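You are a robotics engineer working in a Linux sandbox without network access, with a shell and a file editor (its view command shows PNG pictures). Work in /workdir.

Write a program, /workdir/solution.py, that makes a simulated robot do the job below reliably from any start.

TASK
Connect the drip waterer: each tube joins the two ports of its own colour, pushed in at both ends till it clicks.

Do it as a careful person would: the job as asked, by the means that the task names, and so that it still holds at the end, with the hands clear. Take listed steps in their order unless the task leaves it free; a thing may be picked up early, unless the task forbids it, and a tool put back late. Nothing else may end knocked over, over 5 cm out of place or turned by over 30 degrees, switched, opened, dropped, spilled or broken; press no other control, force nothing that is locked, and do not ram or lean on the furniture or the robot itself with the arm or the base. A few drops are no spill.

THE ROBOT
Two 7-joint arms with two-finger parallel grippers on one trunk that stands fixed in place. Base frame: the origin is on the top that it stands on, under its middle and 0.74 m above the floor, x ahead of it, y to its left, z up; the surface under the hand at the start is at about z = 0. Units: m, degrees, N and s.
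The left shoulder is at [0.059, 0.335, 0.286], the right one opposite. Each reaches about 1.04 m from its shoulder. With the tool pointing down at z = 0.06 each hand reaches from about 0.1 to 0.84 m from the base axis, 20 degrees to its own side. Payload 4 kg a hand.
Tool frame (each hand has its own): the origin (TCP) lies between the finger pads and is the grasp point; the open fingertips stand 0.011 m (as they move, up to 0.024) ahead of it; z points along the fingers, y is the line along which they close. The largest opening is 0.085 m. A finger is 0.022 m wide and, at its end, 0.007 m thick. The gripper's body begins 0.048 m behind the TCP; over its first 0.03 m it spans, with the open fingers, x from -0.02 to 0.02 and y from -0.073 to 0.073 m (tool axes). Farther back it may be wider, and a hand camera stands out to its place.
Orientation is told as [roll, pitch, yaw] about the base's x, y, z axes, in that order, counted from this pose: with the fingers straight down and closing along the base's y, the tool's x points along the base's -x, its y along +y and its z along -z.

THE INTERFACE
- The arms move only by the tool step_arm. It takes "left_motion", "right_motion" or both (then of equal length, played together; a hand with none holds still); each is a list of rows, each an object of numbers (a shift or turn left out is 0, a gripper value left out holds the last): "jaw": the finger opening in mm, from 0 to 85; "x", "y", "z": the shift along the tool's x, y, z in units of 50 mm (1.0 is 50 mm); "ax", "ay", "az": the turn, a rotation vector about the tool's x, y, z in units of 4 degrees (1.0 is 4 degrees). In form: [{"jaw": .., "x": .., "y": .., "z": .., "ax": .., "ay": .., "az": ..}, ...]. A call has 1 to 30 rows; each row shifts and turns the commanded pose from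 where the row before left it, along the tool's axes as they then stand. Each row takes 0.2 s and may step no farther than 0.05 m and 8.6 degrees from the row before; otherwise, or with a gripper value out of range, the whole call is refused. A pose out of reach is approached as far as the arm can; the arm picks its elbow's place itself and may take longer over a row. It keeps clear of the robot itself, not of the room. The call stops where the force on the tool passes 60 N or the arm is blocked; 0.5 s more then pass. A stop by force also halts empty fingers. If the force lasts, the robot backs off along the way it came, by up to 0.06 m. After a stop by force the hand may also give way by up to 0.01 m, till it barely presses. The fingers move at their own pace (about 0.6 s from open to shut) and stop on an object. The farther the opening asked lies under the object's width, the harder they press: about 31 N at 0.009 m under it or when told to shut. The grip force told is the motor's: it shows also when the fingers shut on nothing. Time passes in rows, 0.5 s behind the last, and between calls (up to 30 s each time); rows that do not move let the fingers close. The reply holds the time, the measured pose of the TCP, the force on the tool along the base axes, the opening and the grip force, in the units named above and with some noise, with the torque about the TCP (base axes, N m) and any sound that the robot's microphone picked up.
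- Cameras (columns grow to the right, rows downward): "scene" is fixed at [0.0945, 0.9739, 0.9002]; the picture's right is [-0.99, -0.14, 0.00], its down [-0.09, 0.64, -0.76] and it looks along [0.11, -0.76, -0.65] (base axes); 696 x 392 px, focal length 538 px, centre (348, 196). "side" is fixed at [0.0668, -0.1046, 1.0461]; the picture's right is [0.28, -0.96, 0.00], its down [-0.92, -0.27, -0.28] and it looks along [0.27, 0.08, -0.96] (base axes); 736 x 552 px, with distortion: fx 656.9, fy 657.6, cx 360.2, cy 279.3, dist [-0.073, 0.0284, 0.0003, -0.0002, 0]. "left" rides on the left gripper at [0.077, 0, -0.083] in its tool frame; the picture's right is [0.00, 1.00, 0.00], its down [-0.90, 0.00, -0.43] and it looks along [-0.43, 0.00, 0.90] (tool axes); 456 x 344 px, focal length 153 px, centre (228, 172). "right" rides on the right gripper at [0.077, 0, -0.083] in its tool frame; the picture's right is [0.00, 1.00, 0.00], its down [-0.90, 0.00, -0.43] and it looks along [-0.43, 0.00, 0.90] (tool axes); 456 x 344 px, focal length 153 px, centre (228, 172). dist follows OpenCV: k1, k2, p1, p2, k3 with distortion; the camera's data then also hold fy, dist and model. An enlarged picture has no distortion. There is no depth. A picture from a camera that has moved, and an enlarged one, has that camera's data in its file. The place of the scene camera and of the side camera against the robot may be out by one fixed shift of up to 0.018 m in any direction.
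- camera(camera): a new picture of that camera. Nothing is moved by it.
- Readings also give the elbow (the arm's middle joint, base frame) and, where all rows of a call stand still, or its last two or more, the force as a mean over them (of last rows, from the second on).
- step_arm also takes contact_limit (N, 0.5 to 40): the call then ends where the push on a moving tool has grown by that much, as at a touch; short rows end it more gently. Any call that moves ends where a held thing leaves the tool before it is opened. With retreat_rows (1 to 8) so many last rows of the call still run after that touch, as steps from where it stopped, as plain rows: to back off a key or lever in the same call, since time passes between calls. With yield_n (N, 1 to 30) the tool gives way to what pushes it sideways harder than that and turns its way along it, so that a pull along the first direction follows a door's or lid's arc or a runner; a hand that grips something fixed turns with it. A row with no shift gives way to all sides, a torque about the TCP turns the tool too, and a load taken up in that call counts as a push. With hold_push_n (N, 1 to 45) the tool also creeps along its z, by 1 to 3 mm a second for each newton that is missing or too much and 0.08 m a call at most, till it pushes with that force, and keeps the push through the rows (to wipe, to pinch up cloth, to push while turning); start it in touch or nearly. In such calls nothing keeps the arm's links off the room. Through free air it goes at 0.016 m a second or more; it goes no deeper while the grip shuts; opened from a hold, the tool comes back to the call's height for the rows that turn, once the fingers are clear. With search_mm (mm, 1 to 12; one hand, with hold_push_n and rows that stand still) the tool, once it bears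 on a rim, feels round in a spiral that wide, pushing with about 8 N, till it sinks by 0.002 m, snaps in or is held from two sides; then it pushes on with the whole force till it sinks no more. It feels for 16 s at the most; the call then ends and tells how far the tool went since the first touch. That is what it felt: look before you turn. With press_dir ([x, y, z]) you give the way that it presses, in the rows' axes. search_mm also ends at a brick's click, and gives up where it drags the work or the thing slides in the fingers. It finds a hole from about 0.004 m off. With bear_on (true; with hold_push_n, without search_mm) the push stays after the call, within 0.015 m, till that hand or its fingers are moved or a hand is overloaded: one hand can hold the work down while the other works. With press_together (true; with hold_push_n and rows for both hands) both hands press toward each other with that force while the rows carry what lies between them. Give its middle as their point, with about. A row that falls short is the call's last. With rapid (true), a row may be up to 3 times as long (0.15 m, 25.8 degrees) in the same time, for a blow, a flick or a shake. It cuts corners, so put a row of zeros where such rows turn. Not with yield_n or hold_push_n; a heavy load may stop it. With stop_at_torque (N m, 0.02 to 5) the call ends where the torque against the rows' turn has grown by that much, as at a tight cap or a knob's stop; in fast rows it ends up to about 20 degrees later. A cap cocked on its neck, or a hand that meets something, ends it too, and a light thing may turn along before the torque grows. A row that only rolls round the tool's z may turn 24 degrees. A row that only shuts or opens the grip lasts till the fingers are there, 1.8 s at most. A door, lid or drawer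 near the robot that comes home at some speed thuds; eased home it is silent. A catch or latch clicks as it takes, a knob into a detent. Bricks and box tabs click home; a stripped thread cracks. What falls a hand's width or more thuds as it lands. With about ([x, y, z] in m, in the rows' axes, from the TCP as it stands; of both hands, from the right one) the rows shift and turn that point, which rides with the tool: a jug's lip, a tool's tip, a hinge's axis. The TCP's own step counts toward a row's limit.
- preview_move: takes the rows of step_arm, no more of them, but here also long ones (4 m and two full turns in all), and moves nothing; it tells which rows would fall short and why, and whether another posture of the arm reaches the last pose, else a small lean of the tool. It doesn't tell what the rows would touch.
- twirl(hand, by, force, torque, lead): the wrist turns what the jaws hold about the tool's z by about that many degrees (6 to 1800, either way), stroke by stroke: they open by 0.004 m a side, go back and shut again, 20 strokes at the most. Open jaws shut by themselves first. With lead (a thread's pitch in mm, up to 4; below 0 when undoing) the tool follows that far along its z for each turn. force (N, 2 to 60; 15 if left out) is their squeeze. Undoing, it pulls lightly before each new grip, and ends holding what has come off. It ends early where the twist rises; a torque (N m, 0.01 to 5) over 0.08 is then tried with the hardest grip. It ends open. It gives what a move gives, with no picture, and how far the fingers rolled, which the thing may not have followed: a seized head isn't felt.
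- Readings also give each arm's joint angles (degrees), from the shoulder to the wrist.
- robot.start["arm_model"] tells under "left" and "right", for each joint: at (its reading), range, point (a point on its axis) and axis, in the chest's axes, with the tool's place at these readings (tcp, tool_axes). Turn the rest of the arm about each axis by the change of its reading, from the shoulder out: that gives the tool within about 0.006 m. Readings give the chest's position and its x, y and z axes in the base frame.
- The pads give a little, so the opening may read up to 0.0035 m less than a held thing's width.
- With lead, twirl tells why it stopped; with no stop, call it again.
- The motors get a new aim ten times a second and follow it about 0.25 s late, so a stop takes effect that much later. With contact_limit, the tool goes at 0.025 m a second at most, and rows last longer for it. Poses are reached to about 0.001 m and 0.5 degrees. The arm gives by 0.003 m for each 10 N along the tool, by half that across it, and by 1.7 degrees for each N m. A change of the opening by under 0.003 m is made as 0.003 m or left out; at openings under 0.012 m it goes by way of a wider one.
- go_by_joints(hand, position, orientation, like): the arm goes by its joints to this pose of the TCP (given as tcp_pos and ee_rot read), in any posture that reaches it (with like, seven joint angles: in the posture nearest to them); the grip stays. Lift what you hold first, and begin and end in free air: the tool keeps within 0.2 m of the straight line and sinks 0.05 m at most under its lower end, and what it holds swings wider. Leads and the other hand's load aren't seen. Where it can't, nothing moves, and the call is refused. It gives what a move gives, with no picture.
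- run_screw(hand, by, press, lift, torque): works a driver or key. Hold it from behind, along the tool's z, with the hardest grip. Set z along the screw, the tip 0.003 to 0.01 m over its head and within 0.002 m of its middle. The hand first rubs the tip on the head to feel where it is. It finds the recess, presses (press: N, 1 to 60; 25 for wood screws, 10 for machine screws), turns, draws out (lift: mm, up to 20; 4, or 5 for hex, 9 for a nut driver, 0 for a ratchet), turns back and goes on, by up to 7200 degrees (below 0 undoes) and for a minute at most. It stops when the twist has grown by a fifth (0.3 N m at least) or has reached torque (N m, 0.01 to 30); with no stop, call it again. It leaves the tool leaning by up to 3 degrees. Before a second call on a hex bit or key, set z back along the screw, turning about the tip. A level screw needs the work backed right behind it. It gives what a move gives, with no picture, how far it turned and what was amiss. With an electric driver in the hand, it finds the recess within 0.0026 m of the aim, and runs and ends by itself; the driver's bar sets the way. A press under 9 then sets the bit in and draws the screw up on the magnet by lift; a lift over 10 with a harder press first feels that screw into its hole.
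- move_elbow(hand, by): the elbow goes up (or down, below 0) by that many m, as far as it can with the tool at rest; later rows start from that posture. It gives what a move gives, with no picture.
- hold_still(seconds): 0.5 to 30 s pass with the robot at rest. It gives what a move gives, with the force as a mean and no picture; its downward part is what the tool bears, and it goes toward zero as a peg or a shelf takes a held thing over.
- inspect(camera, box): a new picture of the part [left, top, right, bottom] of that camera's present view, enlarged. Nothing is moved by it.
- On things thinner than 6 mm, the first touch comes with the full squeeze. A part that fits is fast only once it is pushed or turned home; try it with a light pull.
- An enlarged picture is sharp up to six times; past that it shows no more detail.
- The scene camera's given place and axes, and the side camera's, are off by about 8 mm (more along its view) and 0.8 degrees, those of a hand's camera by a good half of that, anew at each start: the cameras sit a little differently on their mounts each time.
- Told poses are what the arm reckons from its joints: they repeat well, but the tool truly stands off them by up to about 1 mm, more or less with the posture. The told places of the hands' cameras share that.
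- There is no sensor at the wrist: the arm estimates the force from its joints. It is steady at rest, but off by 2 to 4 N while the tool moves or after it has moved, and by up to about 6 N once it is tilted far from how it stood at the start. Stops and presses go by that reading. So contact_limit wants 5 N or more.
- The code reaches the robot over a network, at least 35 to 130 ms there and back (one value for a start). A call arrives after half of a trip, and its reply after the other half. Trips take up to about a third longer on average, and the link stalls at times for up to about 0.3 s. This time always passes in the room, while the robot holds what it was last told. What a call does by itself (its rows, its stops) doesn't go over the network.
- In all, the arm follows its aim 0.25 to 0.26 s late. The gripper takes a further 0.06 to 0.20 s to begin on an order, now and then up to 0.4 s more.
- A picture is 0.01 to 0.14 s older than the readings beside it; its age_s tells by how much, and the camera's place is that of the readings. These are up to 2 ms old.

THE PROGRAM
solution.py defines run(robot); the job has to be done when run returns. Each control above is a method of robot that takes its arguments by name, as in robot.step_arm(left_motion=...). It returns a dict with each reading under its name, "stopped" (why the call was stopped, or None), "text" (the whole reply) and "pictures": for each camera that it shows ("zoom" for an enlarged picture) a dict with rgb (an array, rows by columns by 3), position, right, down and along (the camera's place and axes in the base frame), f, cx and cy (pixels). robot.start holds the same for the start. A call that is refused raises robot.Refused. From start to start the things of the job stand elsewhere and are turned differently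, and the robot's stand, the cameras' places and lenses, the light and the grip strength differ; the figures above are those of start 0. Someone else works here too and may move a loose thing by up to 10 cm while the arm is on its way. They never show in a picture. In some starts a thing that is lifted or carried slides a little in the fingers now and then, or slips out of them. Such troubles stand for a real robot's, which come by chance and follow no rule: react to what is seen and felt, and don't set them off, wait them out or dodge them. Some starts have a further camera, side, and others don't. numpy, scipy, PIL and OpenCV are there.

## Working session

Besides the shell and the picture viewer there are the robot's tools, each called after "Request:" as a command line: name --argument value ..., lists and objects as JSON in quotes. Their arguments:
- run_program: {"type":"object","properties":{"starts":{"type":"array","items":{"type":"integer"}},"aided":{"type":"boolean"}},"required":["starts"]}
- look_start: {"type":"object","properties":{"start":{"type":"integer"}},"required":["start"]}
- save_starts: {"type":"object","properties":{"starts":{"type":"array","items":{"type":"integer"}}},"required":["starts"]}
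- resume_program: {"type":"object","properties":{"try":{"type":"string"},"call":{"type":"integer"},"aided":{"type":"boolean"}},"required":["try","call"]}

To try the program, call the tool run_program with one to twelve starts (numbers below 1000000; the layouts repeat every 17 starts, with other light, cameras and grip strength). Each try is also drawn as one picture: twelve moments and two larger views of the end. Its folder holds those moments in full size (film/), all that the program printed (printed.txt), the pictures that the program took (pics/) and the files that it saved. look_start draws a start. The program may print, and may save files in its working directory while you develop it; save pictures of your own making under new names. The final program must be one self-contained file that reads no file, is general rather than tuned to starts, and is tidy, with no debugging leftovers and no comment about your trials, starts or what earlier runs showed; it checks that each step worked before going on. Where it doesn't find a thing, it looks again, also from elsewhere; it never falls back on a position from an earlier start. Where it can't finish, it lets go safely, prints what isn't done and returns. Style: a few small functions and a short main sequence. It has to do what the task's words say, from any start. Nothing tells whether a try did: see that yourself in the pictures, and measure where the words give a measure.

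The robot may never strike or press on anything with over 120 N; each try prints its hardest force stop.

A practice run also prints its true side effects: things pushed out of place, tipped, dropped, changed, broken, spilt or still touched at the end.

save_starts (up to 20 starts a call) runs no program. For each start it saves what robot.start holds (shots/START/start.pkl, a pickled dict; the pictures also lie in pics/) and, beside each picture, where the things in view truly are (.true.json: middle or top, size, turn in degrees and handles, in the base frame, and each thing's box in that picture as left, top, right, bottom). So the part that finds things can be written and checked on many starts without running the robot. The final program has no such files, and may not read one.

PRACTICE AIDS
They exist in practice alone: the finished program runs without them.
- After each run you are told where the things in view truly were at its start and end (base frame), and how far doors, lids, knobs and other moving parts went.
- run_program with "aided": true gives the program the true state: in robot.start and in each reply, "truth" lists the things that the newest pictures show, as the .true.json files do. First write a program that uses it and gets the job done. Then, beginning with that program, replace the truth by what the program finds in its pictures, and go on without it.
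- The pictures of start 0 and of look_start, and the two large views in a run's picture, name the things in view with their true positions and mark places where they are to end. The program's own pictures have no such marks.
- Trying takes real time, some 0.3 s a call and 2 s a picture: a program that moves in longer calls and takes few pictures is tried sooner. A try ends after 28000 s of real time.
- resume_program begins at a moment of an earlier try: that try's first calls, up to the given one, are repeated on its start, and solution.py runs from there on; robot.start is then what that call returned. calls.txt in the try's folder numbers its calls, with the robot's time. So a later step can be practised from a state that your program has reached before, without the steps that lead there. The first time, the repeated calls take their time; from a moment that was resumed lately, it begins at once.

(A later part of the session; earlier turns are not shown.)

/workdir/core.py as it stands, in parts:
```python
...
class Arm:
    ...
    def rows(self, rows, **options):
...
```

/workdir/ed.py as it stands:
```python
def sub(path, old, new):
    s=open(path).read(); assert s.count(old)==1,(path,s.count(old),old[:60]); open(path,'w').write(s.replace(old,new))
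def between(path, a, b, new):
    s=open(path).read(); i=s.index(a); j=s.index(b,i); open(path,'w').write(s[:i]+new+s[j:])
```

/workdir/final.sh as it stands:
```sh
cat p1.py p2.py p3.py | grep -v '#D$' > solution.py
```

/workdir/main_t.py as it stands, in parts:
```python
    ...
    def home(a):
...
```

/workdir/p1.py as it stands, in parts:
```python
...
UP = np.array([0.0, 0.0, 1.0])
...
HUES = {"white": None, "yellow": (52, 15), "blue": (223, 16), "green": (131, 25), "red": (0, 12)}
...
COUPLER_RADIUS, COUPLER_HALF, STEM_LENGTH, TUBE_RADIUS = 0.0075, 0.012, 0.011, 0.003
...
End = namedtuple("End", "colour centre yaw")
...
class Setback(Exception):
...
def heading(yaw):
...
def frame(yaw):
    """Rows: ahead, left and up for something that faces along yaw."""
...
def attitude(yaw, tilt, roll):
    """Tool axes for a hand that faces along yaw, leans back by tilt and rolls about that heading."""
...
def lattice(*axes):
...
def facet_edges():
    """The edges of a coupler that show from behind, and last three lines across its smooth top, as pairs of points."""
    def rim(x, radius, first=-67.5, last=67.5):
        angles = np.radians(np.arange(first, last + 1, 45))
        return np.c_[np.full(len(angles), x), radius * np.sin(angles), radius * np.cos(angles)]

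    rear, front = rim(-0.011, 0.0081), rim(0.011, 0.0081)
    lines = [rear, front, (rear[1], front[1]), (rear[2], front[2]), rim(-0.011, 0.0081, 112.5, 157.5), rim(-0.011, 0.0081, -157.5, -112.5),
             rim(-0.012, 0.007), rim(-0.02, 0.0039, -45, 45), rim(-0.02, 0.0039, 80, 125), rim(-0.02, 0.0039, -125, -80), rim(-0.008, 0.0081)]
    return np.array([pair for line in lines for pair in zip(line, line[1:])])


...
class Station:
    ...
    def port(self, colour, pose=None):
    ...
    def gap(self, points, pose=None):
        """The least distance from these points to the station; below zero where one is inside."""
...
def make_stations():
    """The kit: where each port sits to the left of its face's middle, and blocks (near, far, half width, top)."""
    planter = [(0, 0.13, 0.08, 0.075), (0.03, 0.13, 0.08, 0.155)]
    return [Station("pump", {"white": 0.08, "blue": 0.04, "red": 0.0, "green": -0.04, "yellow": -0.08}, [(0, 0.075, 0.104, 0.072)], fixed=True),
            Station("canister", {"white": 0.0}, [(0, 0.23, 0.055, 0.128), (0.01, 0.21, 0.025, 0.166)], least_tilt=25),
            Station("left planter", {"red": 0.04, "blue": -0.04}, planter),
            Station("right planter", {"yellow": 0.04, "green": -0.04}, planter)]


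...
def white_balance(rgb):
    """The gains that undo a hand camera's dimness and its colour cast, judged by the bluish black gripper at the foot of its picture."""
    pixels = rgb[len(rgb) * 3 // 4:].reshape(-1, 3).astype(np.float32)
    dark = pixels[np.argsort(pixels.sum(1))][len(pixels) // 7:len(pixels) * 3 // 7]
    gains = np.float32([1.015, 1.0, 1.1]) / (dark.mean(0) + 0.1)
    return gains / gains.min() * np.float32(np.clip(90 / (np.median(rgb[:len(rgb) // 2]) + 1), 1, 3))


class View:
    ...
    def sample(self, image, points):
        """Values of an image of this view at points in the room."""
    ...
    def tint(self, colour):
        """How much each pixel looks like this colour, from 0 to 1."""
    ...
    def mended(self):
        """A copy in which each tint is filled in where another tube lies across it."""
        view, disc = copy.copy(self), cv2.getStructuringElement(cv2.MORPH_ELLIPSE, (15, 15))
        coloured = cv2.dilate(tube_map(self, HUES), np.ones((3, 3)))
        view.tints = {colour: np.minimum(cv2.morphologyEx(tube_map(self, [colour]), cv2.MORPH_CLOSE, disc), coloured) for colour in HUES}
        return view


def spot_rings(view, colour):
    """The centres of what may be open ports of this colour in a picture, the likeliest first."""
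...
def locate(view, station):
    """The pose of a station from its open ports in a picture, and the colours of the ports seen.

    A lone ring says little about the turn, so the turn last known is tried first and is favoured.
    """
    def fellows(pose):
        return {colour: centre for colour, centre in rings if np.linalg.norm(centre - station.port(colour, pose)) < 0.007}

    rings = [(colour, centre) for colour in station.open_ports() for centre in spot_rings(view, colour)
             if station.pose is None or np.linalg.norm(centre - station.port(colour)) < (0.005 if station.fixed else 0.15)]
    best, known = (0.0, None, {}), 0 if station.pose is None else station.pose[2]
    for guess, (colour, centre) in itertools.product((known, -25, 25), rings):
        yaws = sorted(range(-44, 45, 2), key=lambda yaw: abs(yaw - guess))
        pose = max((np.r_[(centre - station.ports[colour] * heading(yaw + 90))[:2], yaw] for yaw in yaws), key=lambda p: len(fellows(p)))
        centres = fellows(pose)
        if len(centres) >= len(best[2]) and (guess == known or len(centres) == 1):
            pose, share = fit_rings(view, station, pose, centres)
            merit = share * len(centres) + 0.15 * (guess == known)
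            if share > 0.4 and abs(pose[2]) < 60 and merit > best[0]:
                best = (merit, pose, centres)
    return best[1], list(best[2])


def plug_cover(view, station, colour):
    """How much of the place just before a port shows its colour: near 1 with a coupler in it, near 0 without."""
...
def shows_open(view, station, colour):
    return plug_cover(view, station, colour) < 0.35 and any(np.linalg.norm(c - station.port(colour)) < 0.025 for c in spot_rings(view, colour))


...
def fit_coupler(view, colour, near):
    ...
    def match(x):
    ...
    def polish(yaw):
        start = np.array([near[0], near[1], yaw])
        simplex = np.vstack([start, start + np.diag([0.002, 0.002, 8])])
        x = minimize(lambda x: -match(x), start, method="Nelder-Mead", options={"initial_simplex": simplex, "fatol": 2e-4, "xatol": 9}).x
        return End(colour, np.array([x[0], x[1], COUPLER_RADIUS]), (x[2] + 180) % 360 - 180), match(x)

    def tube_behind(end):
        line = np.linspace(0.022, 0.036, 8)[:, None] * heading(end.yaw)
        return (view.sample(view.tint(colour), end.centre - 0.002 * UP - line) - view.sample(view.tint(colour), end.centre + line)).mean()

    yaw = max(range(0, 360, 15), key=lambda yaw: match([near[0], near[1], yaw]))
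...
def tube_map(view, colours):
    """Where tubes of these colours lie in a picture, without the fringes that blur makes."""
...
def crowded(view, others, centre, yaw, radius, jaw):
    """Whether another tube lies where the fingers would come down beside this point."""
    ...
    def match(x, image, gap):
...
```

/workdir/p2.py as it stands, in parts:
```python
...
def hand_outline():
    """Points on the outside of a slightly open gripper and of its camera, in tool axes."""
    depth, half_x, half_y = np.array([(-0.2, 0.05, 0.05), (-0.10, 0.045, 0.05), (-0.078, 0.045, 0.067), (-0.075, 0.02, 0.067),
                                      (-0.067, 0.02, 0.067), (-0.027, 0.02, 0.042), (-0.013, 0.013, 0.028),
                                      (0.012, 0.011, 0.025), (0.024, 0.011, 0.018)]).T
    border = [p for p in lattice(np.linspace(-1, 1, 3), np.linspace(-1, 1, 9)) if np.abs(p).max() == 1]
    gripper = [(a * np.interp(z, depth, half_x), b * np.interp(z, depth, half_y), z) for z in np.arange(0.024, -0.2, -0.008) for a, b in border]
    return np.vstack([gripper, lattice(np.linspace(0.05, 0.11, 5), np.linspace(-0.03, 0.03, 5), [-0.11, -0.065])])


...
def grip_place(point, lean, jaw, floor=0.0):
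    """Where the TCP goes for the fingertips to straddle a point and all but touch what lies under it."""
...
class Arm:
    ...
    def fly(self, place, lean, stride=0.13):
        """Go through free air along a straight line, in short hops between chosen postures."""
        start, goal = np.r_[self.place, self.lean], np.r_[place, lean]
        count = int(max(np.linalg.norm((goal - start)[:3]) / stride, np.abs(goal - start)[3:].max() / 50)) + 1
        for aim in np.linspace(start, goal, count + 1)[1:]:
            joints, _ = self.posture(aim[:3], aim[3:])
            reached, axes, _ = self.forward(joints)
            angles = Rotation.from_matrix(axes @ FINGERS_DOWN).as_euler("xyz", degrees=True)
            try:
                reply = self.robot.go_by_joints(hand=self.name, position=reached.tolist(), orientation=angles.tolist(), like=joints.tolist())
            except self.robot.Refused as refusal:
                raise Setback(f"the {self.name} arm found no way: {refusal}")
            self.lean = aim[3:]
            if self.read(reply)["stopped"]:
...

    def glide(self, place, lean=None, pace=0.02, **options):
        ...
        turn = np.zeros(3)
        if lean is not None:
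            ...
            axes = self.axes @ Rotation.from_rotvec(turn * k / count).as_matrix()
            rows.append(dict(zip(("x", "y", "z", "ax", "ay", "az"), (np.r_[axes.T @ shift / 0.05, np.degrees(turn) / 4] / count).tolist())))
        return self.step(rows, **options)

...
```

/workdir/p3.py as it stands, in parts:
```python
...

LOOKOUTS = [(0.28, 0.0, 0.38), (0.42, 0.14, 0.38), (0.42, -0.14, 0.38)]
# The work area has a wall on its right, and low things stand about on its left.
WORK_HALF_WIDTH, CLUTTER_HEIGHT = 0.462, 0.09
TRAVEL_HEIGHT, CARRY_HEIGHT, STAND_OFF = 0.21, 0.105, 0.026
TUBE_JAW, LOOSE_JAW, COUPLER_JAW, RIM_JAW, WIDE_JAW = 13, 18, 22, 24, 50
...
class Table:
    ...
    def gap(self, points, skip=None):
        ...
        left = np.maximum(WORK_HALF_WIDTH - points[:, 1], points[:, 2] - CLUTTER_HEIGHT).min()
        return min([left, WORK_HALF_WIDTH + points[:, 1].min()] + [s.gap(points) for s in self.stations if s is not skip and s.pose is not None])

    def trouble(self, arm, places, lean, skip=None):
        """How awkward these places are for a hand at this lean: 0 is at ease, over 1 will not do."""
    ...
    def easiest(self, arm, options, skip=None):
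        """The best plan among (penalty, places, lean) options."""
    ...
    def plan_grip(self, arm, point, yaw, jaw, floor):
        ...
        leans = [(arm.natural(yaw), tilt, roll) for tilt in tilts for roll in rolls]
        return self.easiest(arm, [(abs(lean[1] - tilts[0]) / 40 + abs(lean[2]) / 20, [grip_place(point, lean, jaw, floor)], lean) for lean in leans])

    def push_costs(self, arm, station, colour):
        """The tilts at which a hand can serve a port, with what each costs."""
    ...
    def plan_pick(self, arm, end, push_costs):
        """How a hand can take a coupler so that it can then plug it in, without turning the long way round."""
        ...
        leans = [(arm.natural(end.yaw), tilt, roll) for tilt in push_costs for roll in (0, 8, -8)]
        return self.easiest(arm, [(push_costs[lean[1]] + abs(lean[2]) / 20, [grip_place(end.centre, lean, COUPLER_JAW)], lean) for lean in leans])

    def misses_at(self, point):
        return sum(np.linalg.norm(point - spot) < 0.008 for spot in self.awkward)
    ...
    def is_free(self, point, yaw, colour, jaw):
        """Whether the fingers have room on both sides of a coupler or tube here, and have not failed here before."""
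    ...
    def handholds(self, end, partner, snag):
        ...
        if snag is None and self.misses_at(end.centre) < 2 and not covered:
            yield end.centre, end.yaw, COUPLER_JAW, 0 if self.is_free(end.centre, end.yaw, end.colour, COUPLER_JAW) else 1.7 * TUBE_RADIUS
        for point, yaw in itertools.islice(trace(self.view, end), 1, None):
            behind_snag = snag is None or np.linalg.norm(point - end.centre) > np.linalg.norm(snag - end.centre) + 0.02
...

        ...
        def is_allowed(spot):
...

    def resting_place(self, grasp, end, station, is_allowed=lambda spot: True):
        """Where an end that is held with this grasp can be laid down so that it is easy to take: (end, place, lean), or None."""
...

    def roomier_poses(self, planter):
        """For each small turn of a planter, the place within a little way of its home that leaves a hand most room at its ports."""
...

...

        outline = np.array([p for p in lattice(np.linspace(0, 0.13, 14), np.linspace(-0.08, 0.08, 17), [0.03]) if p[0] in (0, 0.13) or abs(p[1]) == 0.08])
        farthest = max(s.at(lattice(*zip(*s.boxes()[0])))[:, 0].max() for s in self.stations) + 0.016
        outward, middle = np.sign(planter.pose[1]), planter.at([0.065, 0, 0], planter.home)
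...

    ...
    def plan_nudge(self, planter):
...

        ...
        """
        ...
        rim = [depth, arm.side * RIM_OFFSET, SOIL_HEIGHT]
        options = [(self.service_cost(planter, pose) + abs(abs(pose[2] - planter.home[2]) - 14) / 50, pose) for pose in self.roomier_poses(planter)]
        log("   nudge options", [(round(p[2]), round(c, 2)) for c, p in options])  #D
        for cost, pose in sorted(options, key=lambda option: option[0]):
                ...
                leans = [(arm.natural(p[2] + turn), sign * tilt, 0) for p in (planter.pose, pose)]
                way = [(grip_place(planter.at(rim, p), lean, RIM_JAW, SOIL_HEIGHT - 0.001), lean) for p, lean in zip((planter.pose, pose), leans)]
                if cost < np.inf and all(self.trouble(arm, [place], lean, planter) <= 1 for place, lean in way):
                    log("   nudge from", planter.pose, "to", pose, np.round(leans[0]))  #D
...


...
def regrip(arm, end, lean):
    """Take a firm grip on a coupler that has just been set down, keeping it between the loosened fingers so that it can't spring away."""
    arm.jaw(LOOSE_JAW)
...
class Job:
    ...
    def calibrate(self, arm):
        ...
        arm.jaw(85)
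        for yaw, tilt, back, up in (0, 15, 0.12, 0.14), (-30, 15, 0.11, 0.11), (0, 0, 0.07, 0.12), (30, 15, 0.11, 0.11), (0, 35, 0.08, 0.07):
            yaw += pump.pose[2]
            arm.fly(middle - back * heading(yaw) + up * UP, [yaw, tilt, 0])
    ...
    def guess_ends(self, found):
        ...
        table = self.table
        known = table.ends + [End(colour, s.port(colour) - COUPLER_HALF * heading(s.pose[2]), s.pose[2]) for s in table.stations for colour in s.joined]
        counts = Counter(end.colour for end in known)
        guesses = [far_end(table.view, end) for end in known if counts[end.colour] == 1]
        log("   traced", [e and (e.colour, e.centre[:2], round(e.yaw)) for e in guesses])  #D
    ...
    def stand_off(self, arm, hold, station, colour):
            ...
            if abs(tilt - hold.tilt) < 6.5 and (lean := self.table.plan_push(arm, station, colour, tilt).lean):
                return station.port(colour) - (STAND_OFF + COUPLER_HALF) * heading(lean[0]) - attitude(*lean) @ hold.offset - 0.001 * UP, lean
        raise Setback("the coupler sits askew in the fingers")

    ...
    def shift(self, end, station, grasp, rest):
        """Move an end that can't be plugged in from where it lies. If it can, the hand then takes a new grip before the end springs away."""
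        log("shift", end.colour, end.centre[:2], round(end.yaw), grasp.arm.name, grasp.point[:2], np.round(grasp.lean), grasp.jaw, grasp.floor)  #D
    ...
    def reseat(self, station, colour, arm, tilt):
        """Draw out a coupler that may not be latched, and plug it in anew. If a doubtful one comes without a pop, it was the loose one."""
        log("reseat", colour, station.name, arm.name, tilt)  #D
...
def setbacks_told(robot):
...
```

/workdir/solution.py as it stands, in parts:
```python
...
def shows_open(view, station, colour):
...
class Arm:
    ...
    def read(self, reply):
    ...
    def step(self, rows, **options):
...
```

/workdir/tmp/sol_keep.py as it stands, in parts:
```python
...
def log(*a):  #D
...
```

```bash
cd /workdir; cat > e1_tmp.py <<'EOF'
from ed import *
sub('p1.py','''    lines = [rear, front, (rear[1], front[1]), (rear[2], front[2]), rim(-0.011, 0.0081, 112.5, 157.5), rim(-0.011, 0.0081, -157.5, -112.5),
             rim(-0.012, 0.007), rim(-0.02, 0.0039, -45, 45), rim(-0.02, 0.0039, 80, 125), rim(-0.02, 0.0039, -125, -80), rim(-0.008, 0.0081)]
''','''    flanks = [rim(-0.011, 0.0081, 112.5, 157.5), rim(-0.011, 0.0081, -157.5, -112.5)]
    boot = [rim(-0.02, 0.0039, -45, 45), rim(-0.02, 0.0039, 80, 125), rim(-0.02, 0.0039, -125, -80)]
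    lines = [rear, front, (rear[1], front[1]), (rear[2], front[2]), *flanks, rim(-0.012, 0.007), *boot, rim(-0.008, 0.0081)]
''')
sub('p1.py','''"yellow": -0.08}, [(0, 0.075, 0.104, 0.072)], fixed=True),''','''"yellow": -0.08},
                    [(0, 0.075, 0.104, 0.072)], fixed=True),''')
sub('p1.py','''"""The gains that undo a hand camera's dimness and its colour cast, judged by the bluish black gripper at the foot of its picture."""''',
 '''"""The gains that undo a hand camera's dimness and colour cast, judged by the bluish black gripper in its picture."""''')
sub('p1.py','''        view.tints = {colour: np.minimum(cv2.morphologyEx(tube_map(self, [colour]), cv2.MORPH_CLOSE, disc), coloured) for colour in HUES}
''','''        view.tints = {c: np.minimum(cv2.morphologyEx(tube_map(self, [c]), cv2.MORPH_CLOSE, disc), coloured) for c in HUES}
''')
sub('p1.py','''        pose = max((np.r_[(centre - station.ports[colour] * heading(yaw + 90))[:2], yaw] for yaw in yaws), key=lambda p: len(fellows(p)))
''','''        poses = [np.r_[(centre - station.ports[colour] * heading(yaw + 90))[:2], yaw] for yaw in yaws]
        pose = max(poses, key=lambda pose: len(fellows(pose)))
''')
sub('p1.py','''    return plug_cover(view, station, colour) < 0.35 and any(np.linalg.norm(c - station.port(colour)) < 0.025 for c in spot_rings(view, colour))
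''','''    return (plug_cover(view, station, colour) < 0.35
            and any(np.linalg.norm(centre - station.port(colour)) < 0.025 for centre in spot_rings(view, colour)))
''')
sub('p1.py','''        simplex = np.vstack([start, start + np.diag([0.002, 0.002, 8])])
        x = minimize(lambda x: -match(x), start, method="Nelder-Mead", options={"initial_simplex": simplex, "fatol": 2e-4, "xatol": 9}).x
''','''        options = {"initial_simplex": np.vstack([start, start + np.diag([0.002, 0.002, 8])]), "fatol": 2e-4, "xatol": 9}
        x = minimize(lambda x: -match(x), start, method="Nelder-Mead", options=options).x
''')
sub('p1.py','''        line = np.linspace(0.022, 0.036, 8)[:, None] * heading(end.yaw)
        return (view.sample(view.tint(colour), end.centre - 0.002 * UP - line) - view.sample(view.tint(colour), end.centre + line)).mean()
''','''        tint, line = view.tint(colour), np.linspace(0.022, 0.036, 8)[:, None] * heading(end.yaw)
        return (view.sample(tint, end.centre - 0.002 * UP - line) - view.sample(tint, end.centre + line)).mean()
''')
sub('p2.py','''np.interp(z, depth, half_y), z) for z in np.arange(0.024, -0.2, -0.008) for a, b in border]''','''np.interp(z, depth, half_y), z)
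               for z in np.arange(0.024, -0.2, -0.008) for a, b in border]''')
sub('p2.py','''position=reached.tolist(), orientation=angles.tolist(), like=joints.tolist())''','''position=reached.tolist(),
                                                orientation=angles.tolist(), like=joints.tolist())''')
sub('p2.py','''            rows.append(dict(zip(("x", "y", "z", "ax", "ay", "az"), (np.r_[axes.T @ shift / 0.05, np.degrees(turn) / 4] / count).tolist())))
''','''            row = np.r_[axes.T @ shift / 0.05, np.degrees(turn) / 4] / count
            rows.append(dict(zip(("x", "y", "z", "ax", "ay", "az"), row.tolist())))
''')
sub('p3.py','''        return min([left, WORK_HALF_WIDTH + points[:, 1].min()] + [s.gap(points) for s in self.stations if s is not skip and s.pose is not None])
''','''        right = WORK_HALF_WIDTH + points[:, 1].min()
        return min([left, right] + [s.gap(points) for s in self.stations if s is not skip and s.pose is not None])
''')
sub('p3.py','''        return self.easiest(arm, [(abs(lean[1] - tilts[0]) / 40 + abs(lean[2]) / 20, [grip_place(point, lean, jaw, floor)], lean) for lean in leans])
''','''        return self.easiest(arm, [(abs(lean[1] - tilts[0]) / 40 + abs(lean[2]) / 20, [grip_place(point, lean, jaw, floor)], lean)
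                                  for lean in leans])
''')
sub('p3.py','''        return self.easiest(arm, [(push_costs[lean[1]] + abs(lean[2]) / 20, [grip_place(end.centre, lean, COUPLER_JAW)], lean) for lean in leans])
''','''        return self.easiest(arm, [(push_costs[lean[1]] + abs(lean[2]) / 20, [grip_place(end.centre, lean, COUPLER_JAW)], lean)
                                  for lean in leans])
''')
sub('p3.py','''            yield end.centre, end.yaw, COUPLER_JAW, 0 if self.is_free(end.centre, end.yaw, end.colour, COUPLER_JAW) else 1.7 * TUBE_RADIUS
''','''            floor = 0 if self.is_free(end.centre, end.yaw, end.colour, COUPLER_JAW) else 1.7 * TUBE_RADIUS
            yield end.centre, end.yaw, COUPLER_JAW, floor
''')
between('p3.py','    def resting_place(','    def roomier_poses(','''    def open_spots(self, grasp, end, station, is_allowed):
        """Where a held end can be taken without pulling on its other end, as (turn, centre), the handiest first."""
        others, partner = self.others(end.colour), self.partner(station, end.colour)
        anchor, behind = partner.port(end.colour), (grasp.point - end.centre) * [1, 1, 0]
        spans = np.linalg.norm([end.centre - anchor, station.port(end.colour) - anchor], axis=1)
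        tether = spans.max() if end.colour in partner.joined else 1
        leash = max(np.linalg.norm(grasp.point - anchor), tether - np.linalg.norm(behind))
        patch, options = lattice(np.arange(-0.07, 0.04, 0.003), np.arange(-0.03, 0.031, 0.003), [0]), []
        for centre in lattice(np.arange(0.22, 0.41, 0.02), np.arange(-0.3, 0.31, 0.02), [COUPLER_RADIUS]):
            distance = np.linalg.norm((centre - end.centre)[:2])
            if 0.03 < distance < 0.3 and np.linalg.norm(centre - anchor) < tether and self.gap(centre[None]) > 0.06:
                for turn in range(-90, 91, 30):
                    spot = centre + behind @ frame(turn)
                    if np.linalg.norm(spot - anchor) < leash and is_allowed(spot):
                        crowding = self.view.sample(others, centre + patch @ frame(end.yaw + turn)).mean()
                        cost = distance + abs(turn) / 900 + abs(centre[0] - 0.34) / 2 + abs(centre[1]) / 4 + 3 * crowding
                        options.append((cost, turn, centre))
        return [option[1:] for option in sorted(options, key=lambda option: option[0])]

    def resting_place(self, grasp, end, station, is_allowed=lambda spot: True):
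        """Where an end that is held with this grasp can be laid down so that it is easy to take: (end, place, lean), or None."""
        others, behind = self.others(end.colour), (grasp.point - end.centre) * [1, 1, 0]
        taker, costs = self.taker(station, end.colour)
        for turn, centre in self.open_spots(grasp, end, station, is_allowed)[:200] if taker else ():
            laid, lean = End(end.colour, centre, end.yaw + turn), (grasp.lean[0] + turn, np.clip(grasp.lean[1], -10, 28), 0)
            place = grip_place(centre + behind @ frame(turn), lean, COUPLER_JAW, grasp.floor)
            if (not crowded(self.view, others, centre, laid.yaw, COUPLER_RADIUS, COUPLER_JAW + 8)
                    and self.trouble(grasp.arm, [place], lean) < 0.9
                    and self.plan_pick(taker, laid, costs).cost < min(costs.values()) + 0.9):
                log("   rest at", centre[:2], round(laid.yaw))  #D
                return laid, place, lean
        return None

''')
sub('p3.py','''        outline = np.array([p for p in lattice(np.linspace(0, 0.13, 14), np.linspace(-0.08, 0.08, 17), [0.03]) if p[0] in (0, 0.13) or abs(p[1]) == 0.08])
''','''        footprint = lattice(np.linspace(0, 0.13, 14), np.linspace(-0.08, 0.08, 17), [0.03])
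        outline = np.array([p for p in footprint if p[0] in (0, 0.13) or abs(p[1]) == 0.08])
''')
sub('p3.py','''abs(abs(pose[2] - planter.home[2]) - 14) / 50, pose) for pose in self.roomier_poses(planter)]''','''abs(abs(pose[2] - planter.home[2]) - 14) / 50, pose)
                   for pose in self.roomier_poses(planter)]''')
sub('p3.py','''SOIL_HEIGHT - 0.001), lean) for p, lean in zip((planter.pose, pose), leans)]''','''SOIL_HEIGHT - 0.001), lean)
                       for p, lean in zip((planter.pose, pose), leans)]''')
sub('p3.py','''"""Take a firm grip on a coupler that has just been set down, keeping it between the loosened fingers so that it can't spring away."""''',
 '''"""Take a firm grip on a coupler that has just been set down; it stays between the fingers so that it can't spring away."""''')
sub('p3.py','''        for yaw, tilt, back, up in (0, 15, 0.12, 0.14), (-30, 15, 0.11, 0.11), (0, 0, 0.07, 0.12), (30, 15, 0.11, 0.11), (0, 35, 0.08, 0.07):
''','''        for yaw, tilt, back, up in PUMP_VIEWS:
''')
sub('p3.py','''LOOKOUTS = [(0.28, 0.0, 0.38), (0.42, 0.14, 0.38), (0.42, -0.14, 0.38)]
''','''LOOKOUTS = [(0.28, 0.0, 0.38), (0.42, 0.14, 0.38), (0.42, -0.14, 0.38)]
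# From where a hand looks at the pump's rings to calibrate its camera: (yaw, tilt, back, up).
PUMP_VIEWS = [(0, 15, 0.12, 0.14), (-30, 15, 0.11, 0.11), (0, 0, 0.07, 0.12), (30, 15, 0.11, 0.11), (0, 35, 0.08, 0.07)]
''')
sub('p3.py','''s.pose[2]) for s in table.stations for colour in s.joined]
        counts''','''s.pose[2])
                              for s in table.stations for colour in s.joined]
        counts''')
sub('p3.py','''                return station.port(colour) - (STAND_OFF + COUPLER_HALF) * heading(lean[0]) - attitude(*lean) @ hold.offset - 0.001 * UP, lean
''','''                centre = station.port(colour) - (STAND_OFF + COUPLER_HALF) * heading(lean[0]) - 0.001 * UP
                return centre - attitude(*lean) @ hold.offset, lean
''')
sub('p3.py','''"""Move an end that can't be plugged in from where it lies. If it can, the hand then takes a new grip before the end springs away."""''',
 '''"""Move an end that can't be plugged in from where it lies; if the same hand can then do it, it grips anew and goes on."""''')
sub('p3.py','''"""Draw out a coupler that may not be latched, and plug it in anew. If a doubtful one comes without a pop, it was the loose one."""''',
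 '''"""Draw out a coupler that may not be latched and plug it in anew. A doubtful one that does not pop was the loose one."""''')
EOF
python e1_tmp.py; rm e1_tmp.py; sh final.sh; python t_lint.py; sed -n '/handling a coupler/,$p' solution.py
```

```text
unused def run
unused globals []
write-only attrs []
imports []
143 functions
# ---------------------------------------------------------------- handling a coupler

def clasp(arm, centre, lean, jaw, floor=0.0):
    """Grip a coupler just behind its middle; returns how it sits in the fingers."""
    arm.grip(grip_place(centre - 0.002 * heading(lean[0]), lean, jaw, floor), lean, jaw, 2 * COUPLER_RADIUS, 0.0012)
    return Hold(arm.axes.T @ (centre - arm.place) * [1, 0, 1], lean[1])


def regrip(arm, end, lean):
    """Take a firm grip on a coupler that has just been set down; it stays between the fingers so that it can't spring away."""
    arm.jaw(LOOSE_JAW)
    arm.glide(grip_place(end.centre, arm.lean, LOOSE_JAW), contact_limit=8)
    arm.rest(0.5)
    likely = end.centre + 0.005 * heading(end.yaw)
    near, match = fit_coupler(arm.look(likely, 4), end.colour, likely)
    ahead, aside, _ = frame(end.yaw) @ (near.centre - end.centre)
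    if match < 0.6 or abs(ahead) > 0.014 or abs(aside) > 0.005:
        raise Setback("the coupler has got away from between the fingers")
    return clasp(arm, end.centre + ahead * heading(end.yaw), lean, LOOSE_JAW)


def check_hold(arm, hold):
    hold, match = sight_hold(arm.look(arm.place + arm.axes @ hold.offset, 6), arm.place, arm.axes, hold)
    if match < 0.4:
        raise Setback("the coupler is not seen in the fingers")
    return hold


def secure(arm, hold):
    """See how a coupler that is still on the table sits in the fingers, and take it again if it is askew or too far along."""
    centre, axis = arm.place + arm.axes @ hold.offset, heading(arm.lean[0])
    view = arm.look(centre, 6)
    seen, match = sight_hold(view, arm.place, arm.axes, hold)
    ahead = (view.onto(view.project(arm.place + arm.axes @ seen.offset), centre, UP) - centre) @ axis
    if match > 0.58 and abs(ahead) < 0.004:
        return seen
    return check_hold(arm, clasp(arm, centre + np.clip(ahead, -0.009, 0.009) * axis, arm.lean, LOOSE_JAW))


def press(arm, seat, ahead):
    """Push the held coupler on, a little past its seat; if its stem meets the rim, feel for the socket.

    A hand that leans back dips as it gives to the load, which would wedge the stem, so the push is aimed a little upward.
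    """
    arm.glide(seat - 0.005 * ahead, pace=0.001, contact_limit=8)
    short = (seat - arm.place) @ ahead
    if short > STEM_LENGTH - 0.002:
        arm.step([{}] * 3, hold_push_n=18, search_mm=5, press_dir=(arm.axes.T @ ahead).tolist())
        return
    beyond = arm.place + (short + 0.005) * (ahead + 0.6 * np.tan(np.radians(arm.lean[1])) * UP)
    if not arm.glide(beyond, pace=0.0015, contact_limit=24)["stopped"]:
        arm.glide(arm.place - (beyond - arm.place))


def push_home(arm, hold, station, colour):
    """Push the held coupler into the port before it; tells whether it clicked and bore a light pull, and draws it out if not."""
    lean, ahead, clicks = arm.lean, heading(arm.lean[0]), arm.clicks
    port = sight_socket(arm.look(station.port(colour), 6), colour, station.port(colour), lean[0], lean[2])
    if port is None:
        raise Setback(f"the {colour} port is not where it was")
    seat = port - COUPLER_HALF * ahead - attitude(*lean) @ hold.offset
    arm.glide(seat - (STEM_LENGTH + 0.005) * ahead, lean)
    arm.rest(0.5)
    arm.glide(seat - (STEM_LENGTH + 0.002) * ahead, lean)
    press(arm, seat, ahead)
    if arm.opening < 0.01:
        raise Setback(f"the {colour} coupler slipped out of the fingers")
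    home = arm.place
    arm.glide(home - 0.004 * ahead)
    if arm.clicks > clicks and (home - arm.place) @ ahead < 0.002:
        return True
    arm.draw_out(seat - STAND_OFF * ahead)
    return False


# ---------------------------------------------------------------- the job

class Job:
    """The steps that change the table. One arm works while the other is parked."""

    def __init__(self, robot):
        self.arm, self.idle = Arm(robot, "left"), 0
        self.table = Table([self.arm, Arm(robot, "right")])

    # Looking

    def use(self, arm):
        if arm is not self.arm:
            self.arm.park()
        self.arm = arm
        if not arm.calibrated:
            self.calibrate(arm)

    def look_over(self):
        if self.arm.popped:
            self.table.doubtful = [(station, colour) for station in self.table.stations for colour in sorted(station.joined)]
            self.arm.popped = False
        if self.table.pump.pose is None:
            self.find_pump()
        self.use(self.arm)
        self.survey()

    def overlook(self, lookout):
        self.arm.fly(lookout, [0, 12, 0], 0.2)
        self.arm.rest()
        return self.arm.panorama()

    def find_pump(self):
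        self.table.arms[1].park()
        for lookout in LOOKOUTS:
            pose, colours = locate(self.overlook(lookout), self.table.pump)
            if len(colours) >= 3:
                self.table.pump.pose = pose
                return
        raise Setback("the pump was not found")

    def calibrate(self, arm):
        """Measure how the camera sits on the hand, from the pump's rings and from the fingers themselves."""
        pump, views = self.table.pump, []
        middle = pump.at([0, 0, PORT_HEIGHT])
        arm.fly(middle + [-0.16, 0, 0.22], [0, 15, 0], 0.2)
        arm.jaw(15)
        tips = arm.place + arm.axes @ [0.011, 0, 0.012]
        fingers = arm.look(tips, 6)
        arm.jaw(85)
        for yaw, tilt, back, up in PUMP_VIEWS:
            yaw += pump.pose[2]
            arm.fly(middle - back * heading(yaw) + up * UP, [yaw, tilt, 0])
            arm.rest(0.8)
            views.append(arm.look(middle, 2.4))
        arm.fly(middle + [-0.12, 0, 0.2], [0, 15, 0])
        arm.mount, pump.pose = fit_mount(views, pump, (fingers, tips))
        arm.calibrated = True

    def survey(self):
        """Find the open ports and the loose couplers, looking from further places while any is missing."""
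        table, seen, found = self.table, set(), []
        for lookout in LOOKOUTS:
            view = self.overlook(lookout)
            if lookout is LOOKOUTS[0]:
                table.view = view
                table.hanging = [(s, c) for s, c in table.open_ports() if s.failures[c] and plug_cover(view, s, c) > 0.7]
            for station in table.stations:
                for colour in [colour for colour in station.joined if shows_open(view, station, colour)]:
                    print(f"The {colour} tube has come out of the {station.name}.")
                    station.joined.remove(colour)
                    table.doubtful.clear()
            for station in table.stations:
                pose, colours = locate(view, station)
                if colours and station not in seen:
                    seen.add(station)
                    station.update(pose, colours)
                if station.pose is not None:
                    view.blank(station)
            if self.gather_ends(view, found) and all(station in seen for station, _ in table.open_ports()):
                return
        self.guess_ends(found)
        if any(station.pose is None for station in table.stations):
            self.use(table.other(self.arm))
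            raise Setback("a planter or the canister was not found")

    def gather_ends(self, view, found):
        """Add the couplers of a view to those found, if need be also half-covered ones; tells whether that makes enough."""
        colours = [colour for colour in HUES if self.table.open_ports([colour])]
        found += [fit for colour in colours for fit in spot_couplers(view, colour)]
        if not self.keep_ends(found, SURE_MATCH):
            mended = view.mended()
            found += [fit for colour in colours for fit in spot_couplers(mended, colour) if fit[1] > SURE_MATCH]
        return self.keep_ends(found, SURE_MATCH)

    def guess_ends(self, found):
        """Make up for missing ends by following their tubes from the other end, or else with poor matches."""
        table = self.table
        known = table.ends + [End(colour, s.port(colour) - COUPLER_HALF * heading(s.pose[2]), s.pose[2])
                              for s in table.stations for colour in s.joined]
        counts = Counter(end.colour for end in known)
        guesses = [far_end(table.view, end) for end in known if counts[end.colour] == 1]
        self.keep_ends(found + [(end, SURE_MATCH) for end in guesses if end], 0.55)

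    def keep_ends(self, found, least):
        """Take the best matches as the loose ends, one for each open port; tells whether there are enough."""
        ends = self.table.ends = []
        for end, match in sorted(found, key=lambda fit: -fit[1]):
            known = [other for other in ends if other.colour == end.colour]
            if (match > least and len(known) < len(self.table.open_ports([end.colour]))
                    and all(np.linalg.norm(other.centre - end.centre) > 0.02 for other in known)):
                ends.append(end)
        return len(ends) == len(self.table.open_ports())

    # Handling

    def hover(self, arm, place, lean):
        self.use(arm)
        arm.fly(place * [1, 1, 0] + TRAVEL_HEIGHT * UP, lean, 0.2)
        arm.jaw(40)
        arm.fly(place + 0.065 * UP, lean)
        arm.rest()

    def pick(self, grasp, end):
        """Look closely at an end and take it from the table; returns how its coupler sits in the fingers, if that is what they hold."""
        arm, point, lean, jaw, floor = grasp
        self.table.awkward.append(point)
        self.hover(arm, grip_place(point, lean, jaw, floor), lean)
        view = arm.look(point, 5)
        if jaw == TUBE_JAW:
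            return arm.grip(grip_place(centre_on_tube(view, end.colour, point, lean[0]), lean, jaw), lean, jaw, 2 * TUBE_RADIUS)
        near, match = fit_coupler(view, end.colour, point)
        turn = (near.yaw - end.yaw + 180) % 360 - 180
        if match < (0.6 if floor else 0.75) or abs(turn) > 20 or np.linalg.norm(near.centre - point) > 0.012:
            raise Setback("the coupler does not lie as it seemed to")
        hold = clasp(arm, near.centre, (lean[0] + turn, *lean[1:]), jaw, floor)
        self.table.awkward.pop()
        return hold

    def carry(self, arm, place, lean):
        """Lift what the hand holds and bring it to carrying height over a place, round the stations."""
        width = arm.opening
        if arm.glide(arm.place * [1, 1, 0] + CARRY_HEIGHT * UP, contact_limit=15)["stopped"]:
            raise Setback("the tube is caught or has slipped out")
        start, goal = np.r_[arm.place, arm.lean], np.r_[place[:2], CARRY_HEIGHT, lean]

        def margin(route):
            poses = np.vstack([np.linspace(a, b, 8) for a, b in zip(route, route[1:])])[2:-2]
            return min(0.02, min(self.table.gap(pose[:3] + HAND @ attitude(*pose[3:]).T) for pose in poses))

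        routes = [[start, goal]] + [[start, start + (goal - start) * share + [-back, 0, up, 0, 0, 0], goal]
                                    for back, up, share in itertools.product((0.04, 0.08, 0.12), (0, 0.05), (0.5, 0.8, 0.2))]
        route = max(routes, key=margin)
        for pose in route[1:]:
            arm.fly(pose[:3], pose[3:], 0.1)
            if arm.opening < width - 0.002:
                raise Setback("it slipped out of the fingers")

    def stand_off(self, arm, hold, station, colour):
        """The place and lean at which a hand holds its coupler level, or nearly, a little way before a port."""
        for off in 0, -3, 3, -6, 6:
            tilt = np.clip(hold.tilt + off, station.least_tilt, MOST_TILT)
            if abs(tilt - hold.tilt) < 6.5 and (lean := self.table.plan_push(arm, station, colour, tilt).lean):
                centre = station.port(colour) - (STAND_OFF + COUPLER_HALF) * heading(lean[0]) - 0.001 * UP
                return centre - attitude(*lean) @ hold.offset, lean
        raise Setback("the coupler sits askew in the fingers")

    def line_up(self, arm, hold, station, colour):
        """Go to the stand-off, and again if the coupler has turned in the fingers; returns how it then sits in them."""
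        for _ in range(3):
            if arm.glide(*self.stand_off(arm, hold, station, colour), contact_limit=10)["stopped"]:
                raise Setback("the hand was stopped in front of the port")
            arm.rest()
            before, hold = hold, check_hold(arm, hold)
            if abs(hold.tilt - before.tilt) < 4:
                return hold
        raise Setback("the coupler keeps turning in the fingers")

    def plug(self, arm, hold, station, colour):
        self.carry(arm, *self.stand_off(arm, hold, station, colour))
        for _ in range(2):
            hold = self.line_up(arm, hold, station, colour)
            if push_home(arm, hold, station, colour):
                station.joined.add(colour)
                return
        raise Setback(f"the {colour} coupler did not click home")

    def lay_down(self, arm, place, lean):
        self.carry(arm, place, lean)
        arm.glide(place, lean, contact_limit=8)

    def let_go(self):
        """Open the fingers, widely where there is room, and lift the hand clear."""
        arm = self.arm
        if arm.place[2] < TRAVEL_HEIGHT - 0.02:
            roomy = self.table.gap(arm.place + HAND @ arm.axes.T) > 0.022
            arm.jaw(max(WIDE_JAW if roomy else COUPLER_JAW, min(85, arm.opening * 1000 + 6)))
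            arm.glide(arm.place - 0.02 * arm.axes[:, 2])
            arm.glide(arm.place + 0.045 * UP)
            arm.fly(arm.place * [1, 1, 0] + TRAVEL_HEIGHT * UP, arm.lean)

    # Whole steps

    def connect(self, arm, hold, station, colour):
        """Plug in the coupler that a hand has just taken, or else lay it down again."""
        origin = None, arm.place, arm.lean
        try:
            self.plug(arm, secure(arm, hold), station, colour)
        except Setback as setback:
            station.failures[colour] += 1
            if arm.opening > 0.01:
                held = End(colour, arm.place + arm.axes @ hold.offset, arm.lean[0])
                rest = self.table.resting_place(Grasp(arm, held.centre, arm.lean, COUPLER_JAW, 0), held, station)
                self.lay_down(arm, *(rest or origin)[1:])
            raise

    def shift(self, end, station, grasp, rest):
        """Move an end that can't be plugged in from where it lies; if the same hand can then do it, it grips anew and goes on."""
        arm, (laid, place, lean) = grasp.arm, rest
        station.failures[end.colour] += 0.5
        hold = self.pick(grasp, end)
        self.lay_down(arm, place, lean)
        new = self.table.plan_pick(arm, laid, self.table.push_costs(arm, station, end.colour)).lean
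        if hold and new and abs(new[0] - lean[0]) < 1:
            self.connect(arm, regrip(arm, laid, new), station, end.colour)

    def reseat(self, station, colour, arm, tilt):
        """Draw out a coupler that may not be latched and plug it in anew. A doubtful one that does not pop was the loose one."""
        table, ahead = self.table, heading(station.pose[2])
        station.failures[colour] += 1
        lean = table.plan_push(arm, station, colour, tilt).lean
        hold = Hold(np.array([0, 0, 0.02]), tilt)
        place = station.port(colour) - (COUPLER_HALF + 0.005) * ahead - attitude(*lean) @ hold.offset
        self.hover(arm, place, lean)
        arm.grip(place, lean, COUPLER_JAW, 2 * COUPLER_RADIUS)
        reply = arm.draw_out(arm.place - 0.02 * ahead)
        if colour in station.joined:
            station.joined.remove(colour)
            table.doubtful = [plug for plug in table.doubtful if plug != (station, colour) and "pop" in str(reply.get("heard"))]
        if reply["stopped"]:
            raise Setback(f"the {colour} coupler did not come out of the {station.name}")
        self.plug(arm, check_hold(arm, hold), station, colour)

    def nudge(self, planter, arm, start, goal):
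        """Take a planter by its outer rim and slide it a little way; the second move makes up for how far the arm gave."""
        planter.failures["nudge"] += 1
        self.hover(arm, *start)
        arm.grip(*start, RIM_JAW, RIM_WIDTH)
        planter.handled = True
        for _ in range(2):
            if arm.glide(*goal, pace=0.003)["stopped"]:
                raise Setback(f"the {planter.name} did not come along")
            arm.rest()

    def take_step(self):
        """Advance the job; where nothing can be tried, take fewer precautions next time and look with the other hand."""
        self.idle = 0 if self.advance() else self.idle + 1
        self.table.bold = self.idle > 0
        if self.idle:
            self.table.awkward.clear()
            self.use(self.table.other(self.arm))

    def advance(self):
        """Do the next thing that brings the job nearer its end; tells whether there was any."""
        table = self.table
        for planter in table.stations[2:]:
            if way := table.plan_nudge(planter):
                self.nudge(planter, *way)
                return True
        for station, colour in table.hanging + table.doubtful:
            arm, costs = table.taker(station, colour)
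            if arm and station.failures[colour] < 5:
                self.reseat(station, colour, arm, min(costs, key=costs.get))
                return True
        return any(self.work_on(colour) for colour in sorted(HUES, key=table.urgency))

    def work_on(self, colour):
        """Plug in an end of this tube, or else move one to where it can be taken; tells whether either could be tried."""
        table = self.table
        tasks = table.tasks(colour, self.arm)
        for choice, (end, station) in itertools.product((0, 1), tasks):
            arm = table.hands_for(station, colour)[choice]
            if table.is_free(end.centre, end.yaw, colour, COUPLER_JAW) and table.snag(end, station) is None:
                if lean := table.plan_pick(arm, end, table.push_costs(arm, station, colour)).lean:
                    self.connect(arm, self.pick(Grasp(arm, end.centre, lean, COUPLER_JAW, 0), end), station, colour)
                    return True
        for end, station in tasks:
            if way := table.plan_shift(end, station):
                self.shift(end, station, *way)
                return True
        return False


@contextmanager
def setbacks_told(robot):
    try:
        yield
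    except (Setback, robot.Refused) as setback:
        print("Setback:", setback)


def run(robot):
    job = Job(robot)
    for _ in range(MOST_STEPS):
        with setbacks_told(robot):
            job.let_go()
            job.look_over()
            if not (job.table.open_ports() or job.table.doubtful) or job.idle > 2:
                break
            job.take_step()
    with setbacks_told(robot):
        job.let_go()
        job.arm.park()
    missing = [f"the {colour} tube is not plugged into the {station.name}" for station, colour in job.table.open_ports()]
    missing += [f"the {colour} tube may be loose in the {station.name}" for station, colour in job.table.doubtful]
    print(f"Not done: {'; '.join(missing)}." if missing else "Every tube has clicked home at both ends.")
```

```bash
cd /workdir; cat > e1_tmp.py <<'EOF'
from ed import *
sub('p3.py','''            for station in table.stations:
                for colour in [colour for colour in station.joined if shows_open(view, station, colour)]:
                    print(f"The {colour} tube has come out of the {station.name}.")
                    station.joined.remove(colour)
                    table.doubtful.clear()
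''','''            self.check_plugs(view)
''')
sub('p3.py','''    def gather_ends(self, view, found):''','''    def check_plugs(self, view):
        """Take back as open any port whose coupler is no longer in it."""
        for station in self.table.stations:
            for colour in [colour for colour in station.joined if shows_open(view, station, colour)]:
                print(f"The {colour} tube has come out of the {station.name}.")
                station.joined.remove(colour)
                self.table.doubtful.clear()

    def gather_ends(self, view, found):''')
sub('p3.py','''def setbacks_told(robot):
    try:
        yield
    except (Setback, robot.Refused) as setback:
''','''def setbacks_told(robot):
    """A failed step, a refused move or a picture that makes no sense ends only that step."""
    try:
        yield
    except (Setback, robot.Refused, ValueError, cv2.error) as setback:
''')
EOF
python e1_tmp.py; rm e1_tmp.py; sh final.sh; python t_lint.py; python -c "exec(open('solution.py').read())"; grep -n '#' solution.py; cp solution.py tmp/final_040.py
```

```text
unused def run
unused globals []
write-only attrs []
imports []
144 functions
18:# Hue and its spread for each tube, shortest first, so that later tubes lie round the earlier ones.
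25:# How a coupler sits in the fingers: its middle in the tool's axes, and the tilt of the hand at which it is level.
33:# ---------------------------------------------------------------- geometry
145:# ---------------------------------------------------------------- seeing
518:# ---------------------------------------------------------------- moving
520:# How far out each elbow is at ease, and how far it may go: there is a wall on the right.
687:# ---------------------------------------------------------------- planning
690:# From where a hand looks at the pump's rings to calibrate its camera: (yaw, tilt, back, up).
692:# The work area has a wall on its right, and low things stand about on its left.
698:# How far back from a planter's face its rim is taken, and at what tilt.
703:# How a hand takes something from the table: floor is the height of what lies under its fingertips.
718:        # Couplers left in a port without a click, and those of which one was heard to pop loose, as (station, colour).
952:# ---------------------------------------------------------------- handling a coupler
1027:# ---------------------------------------------------------------- the job
1036:    # Looking
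1145:    # Handling
1232:    # Whole steps
```

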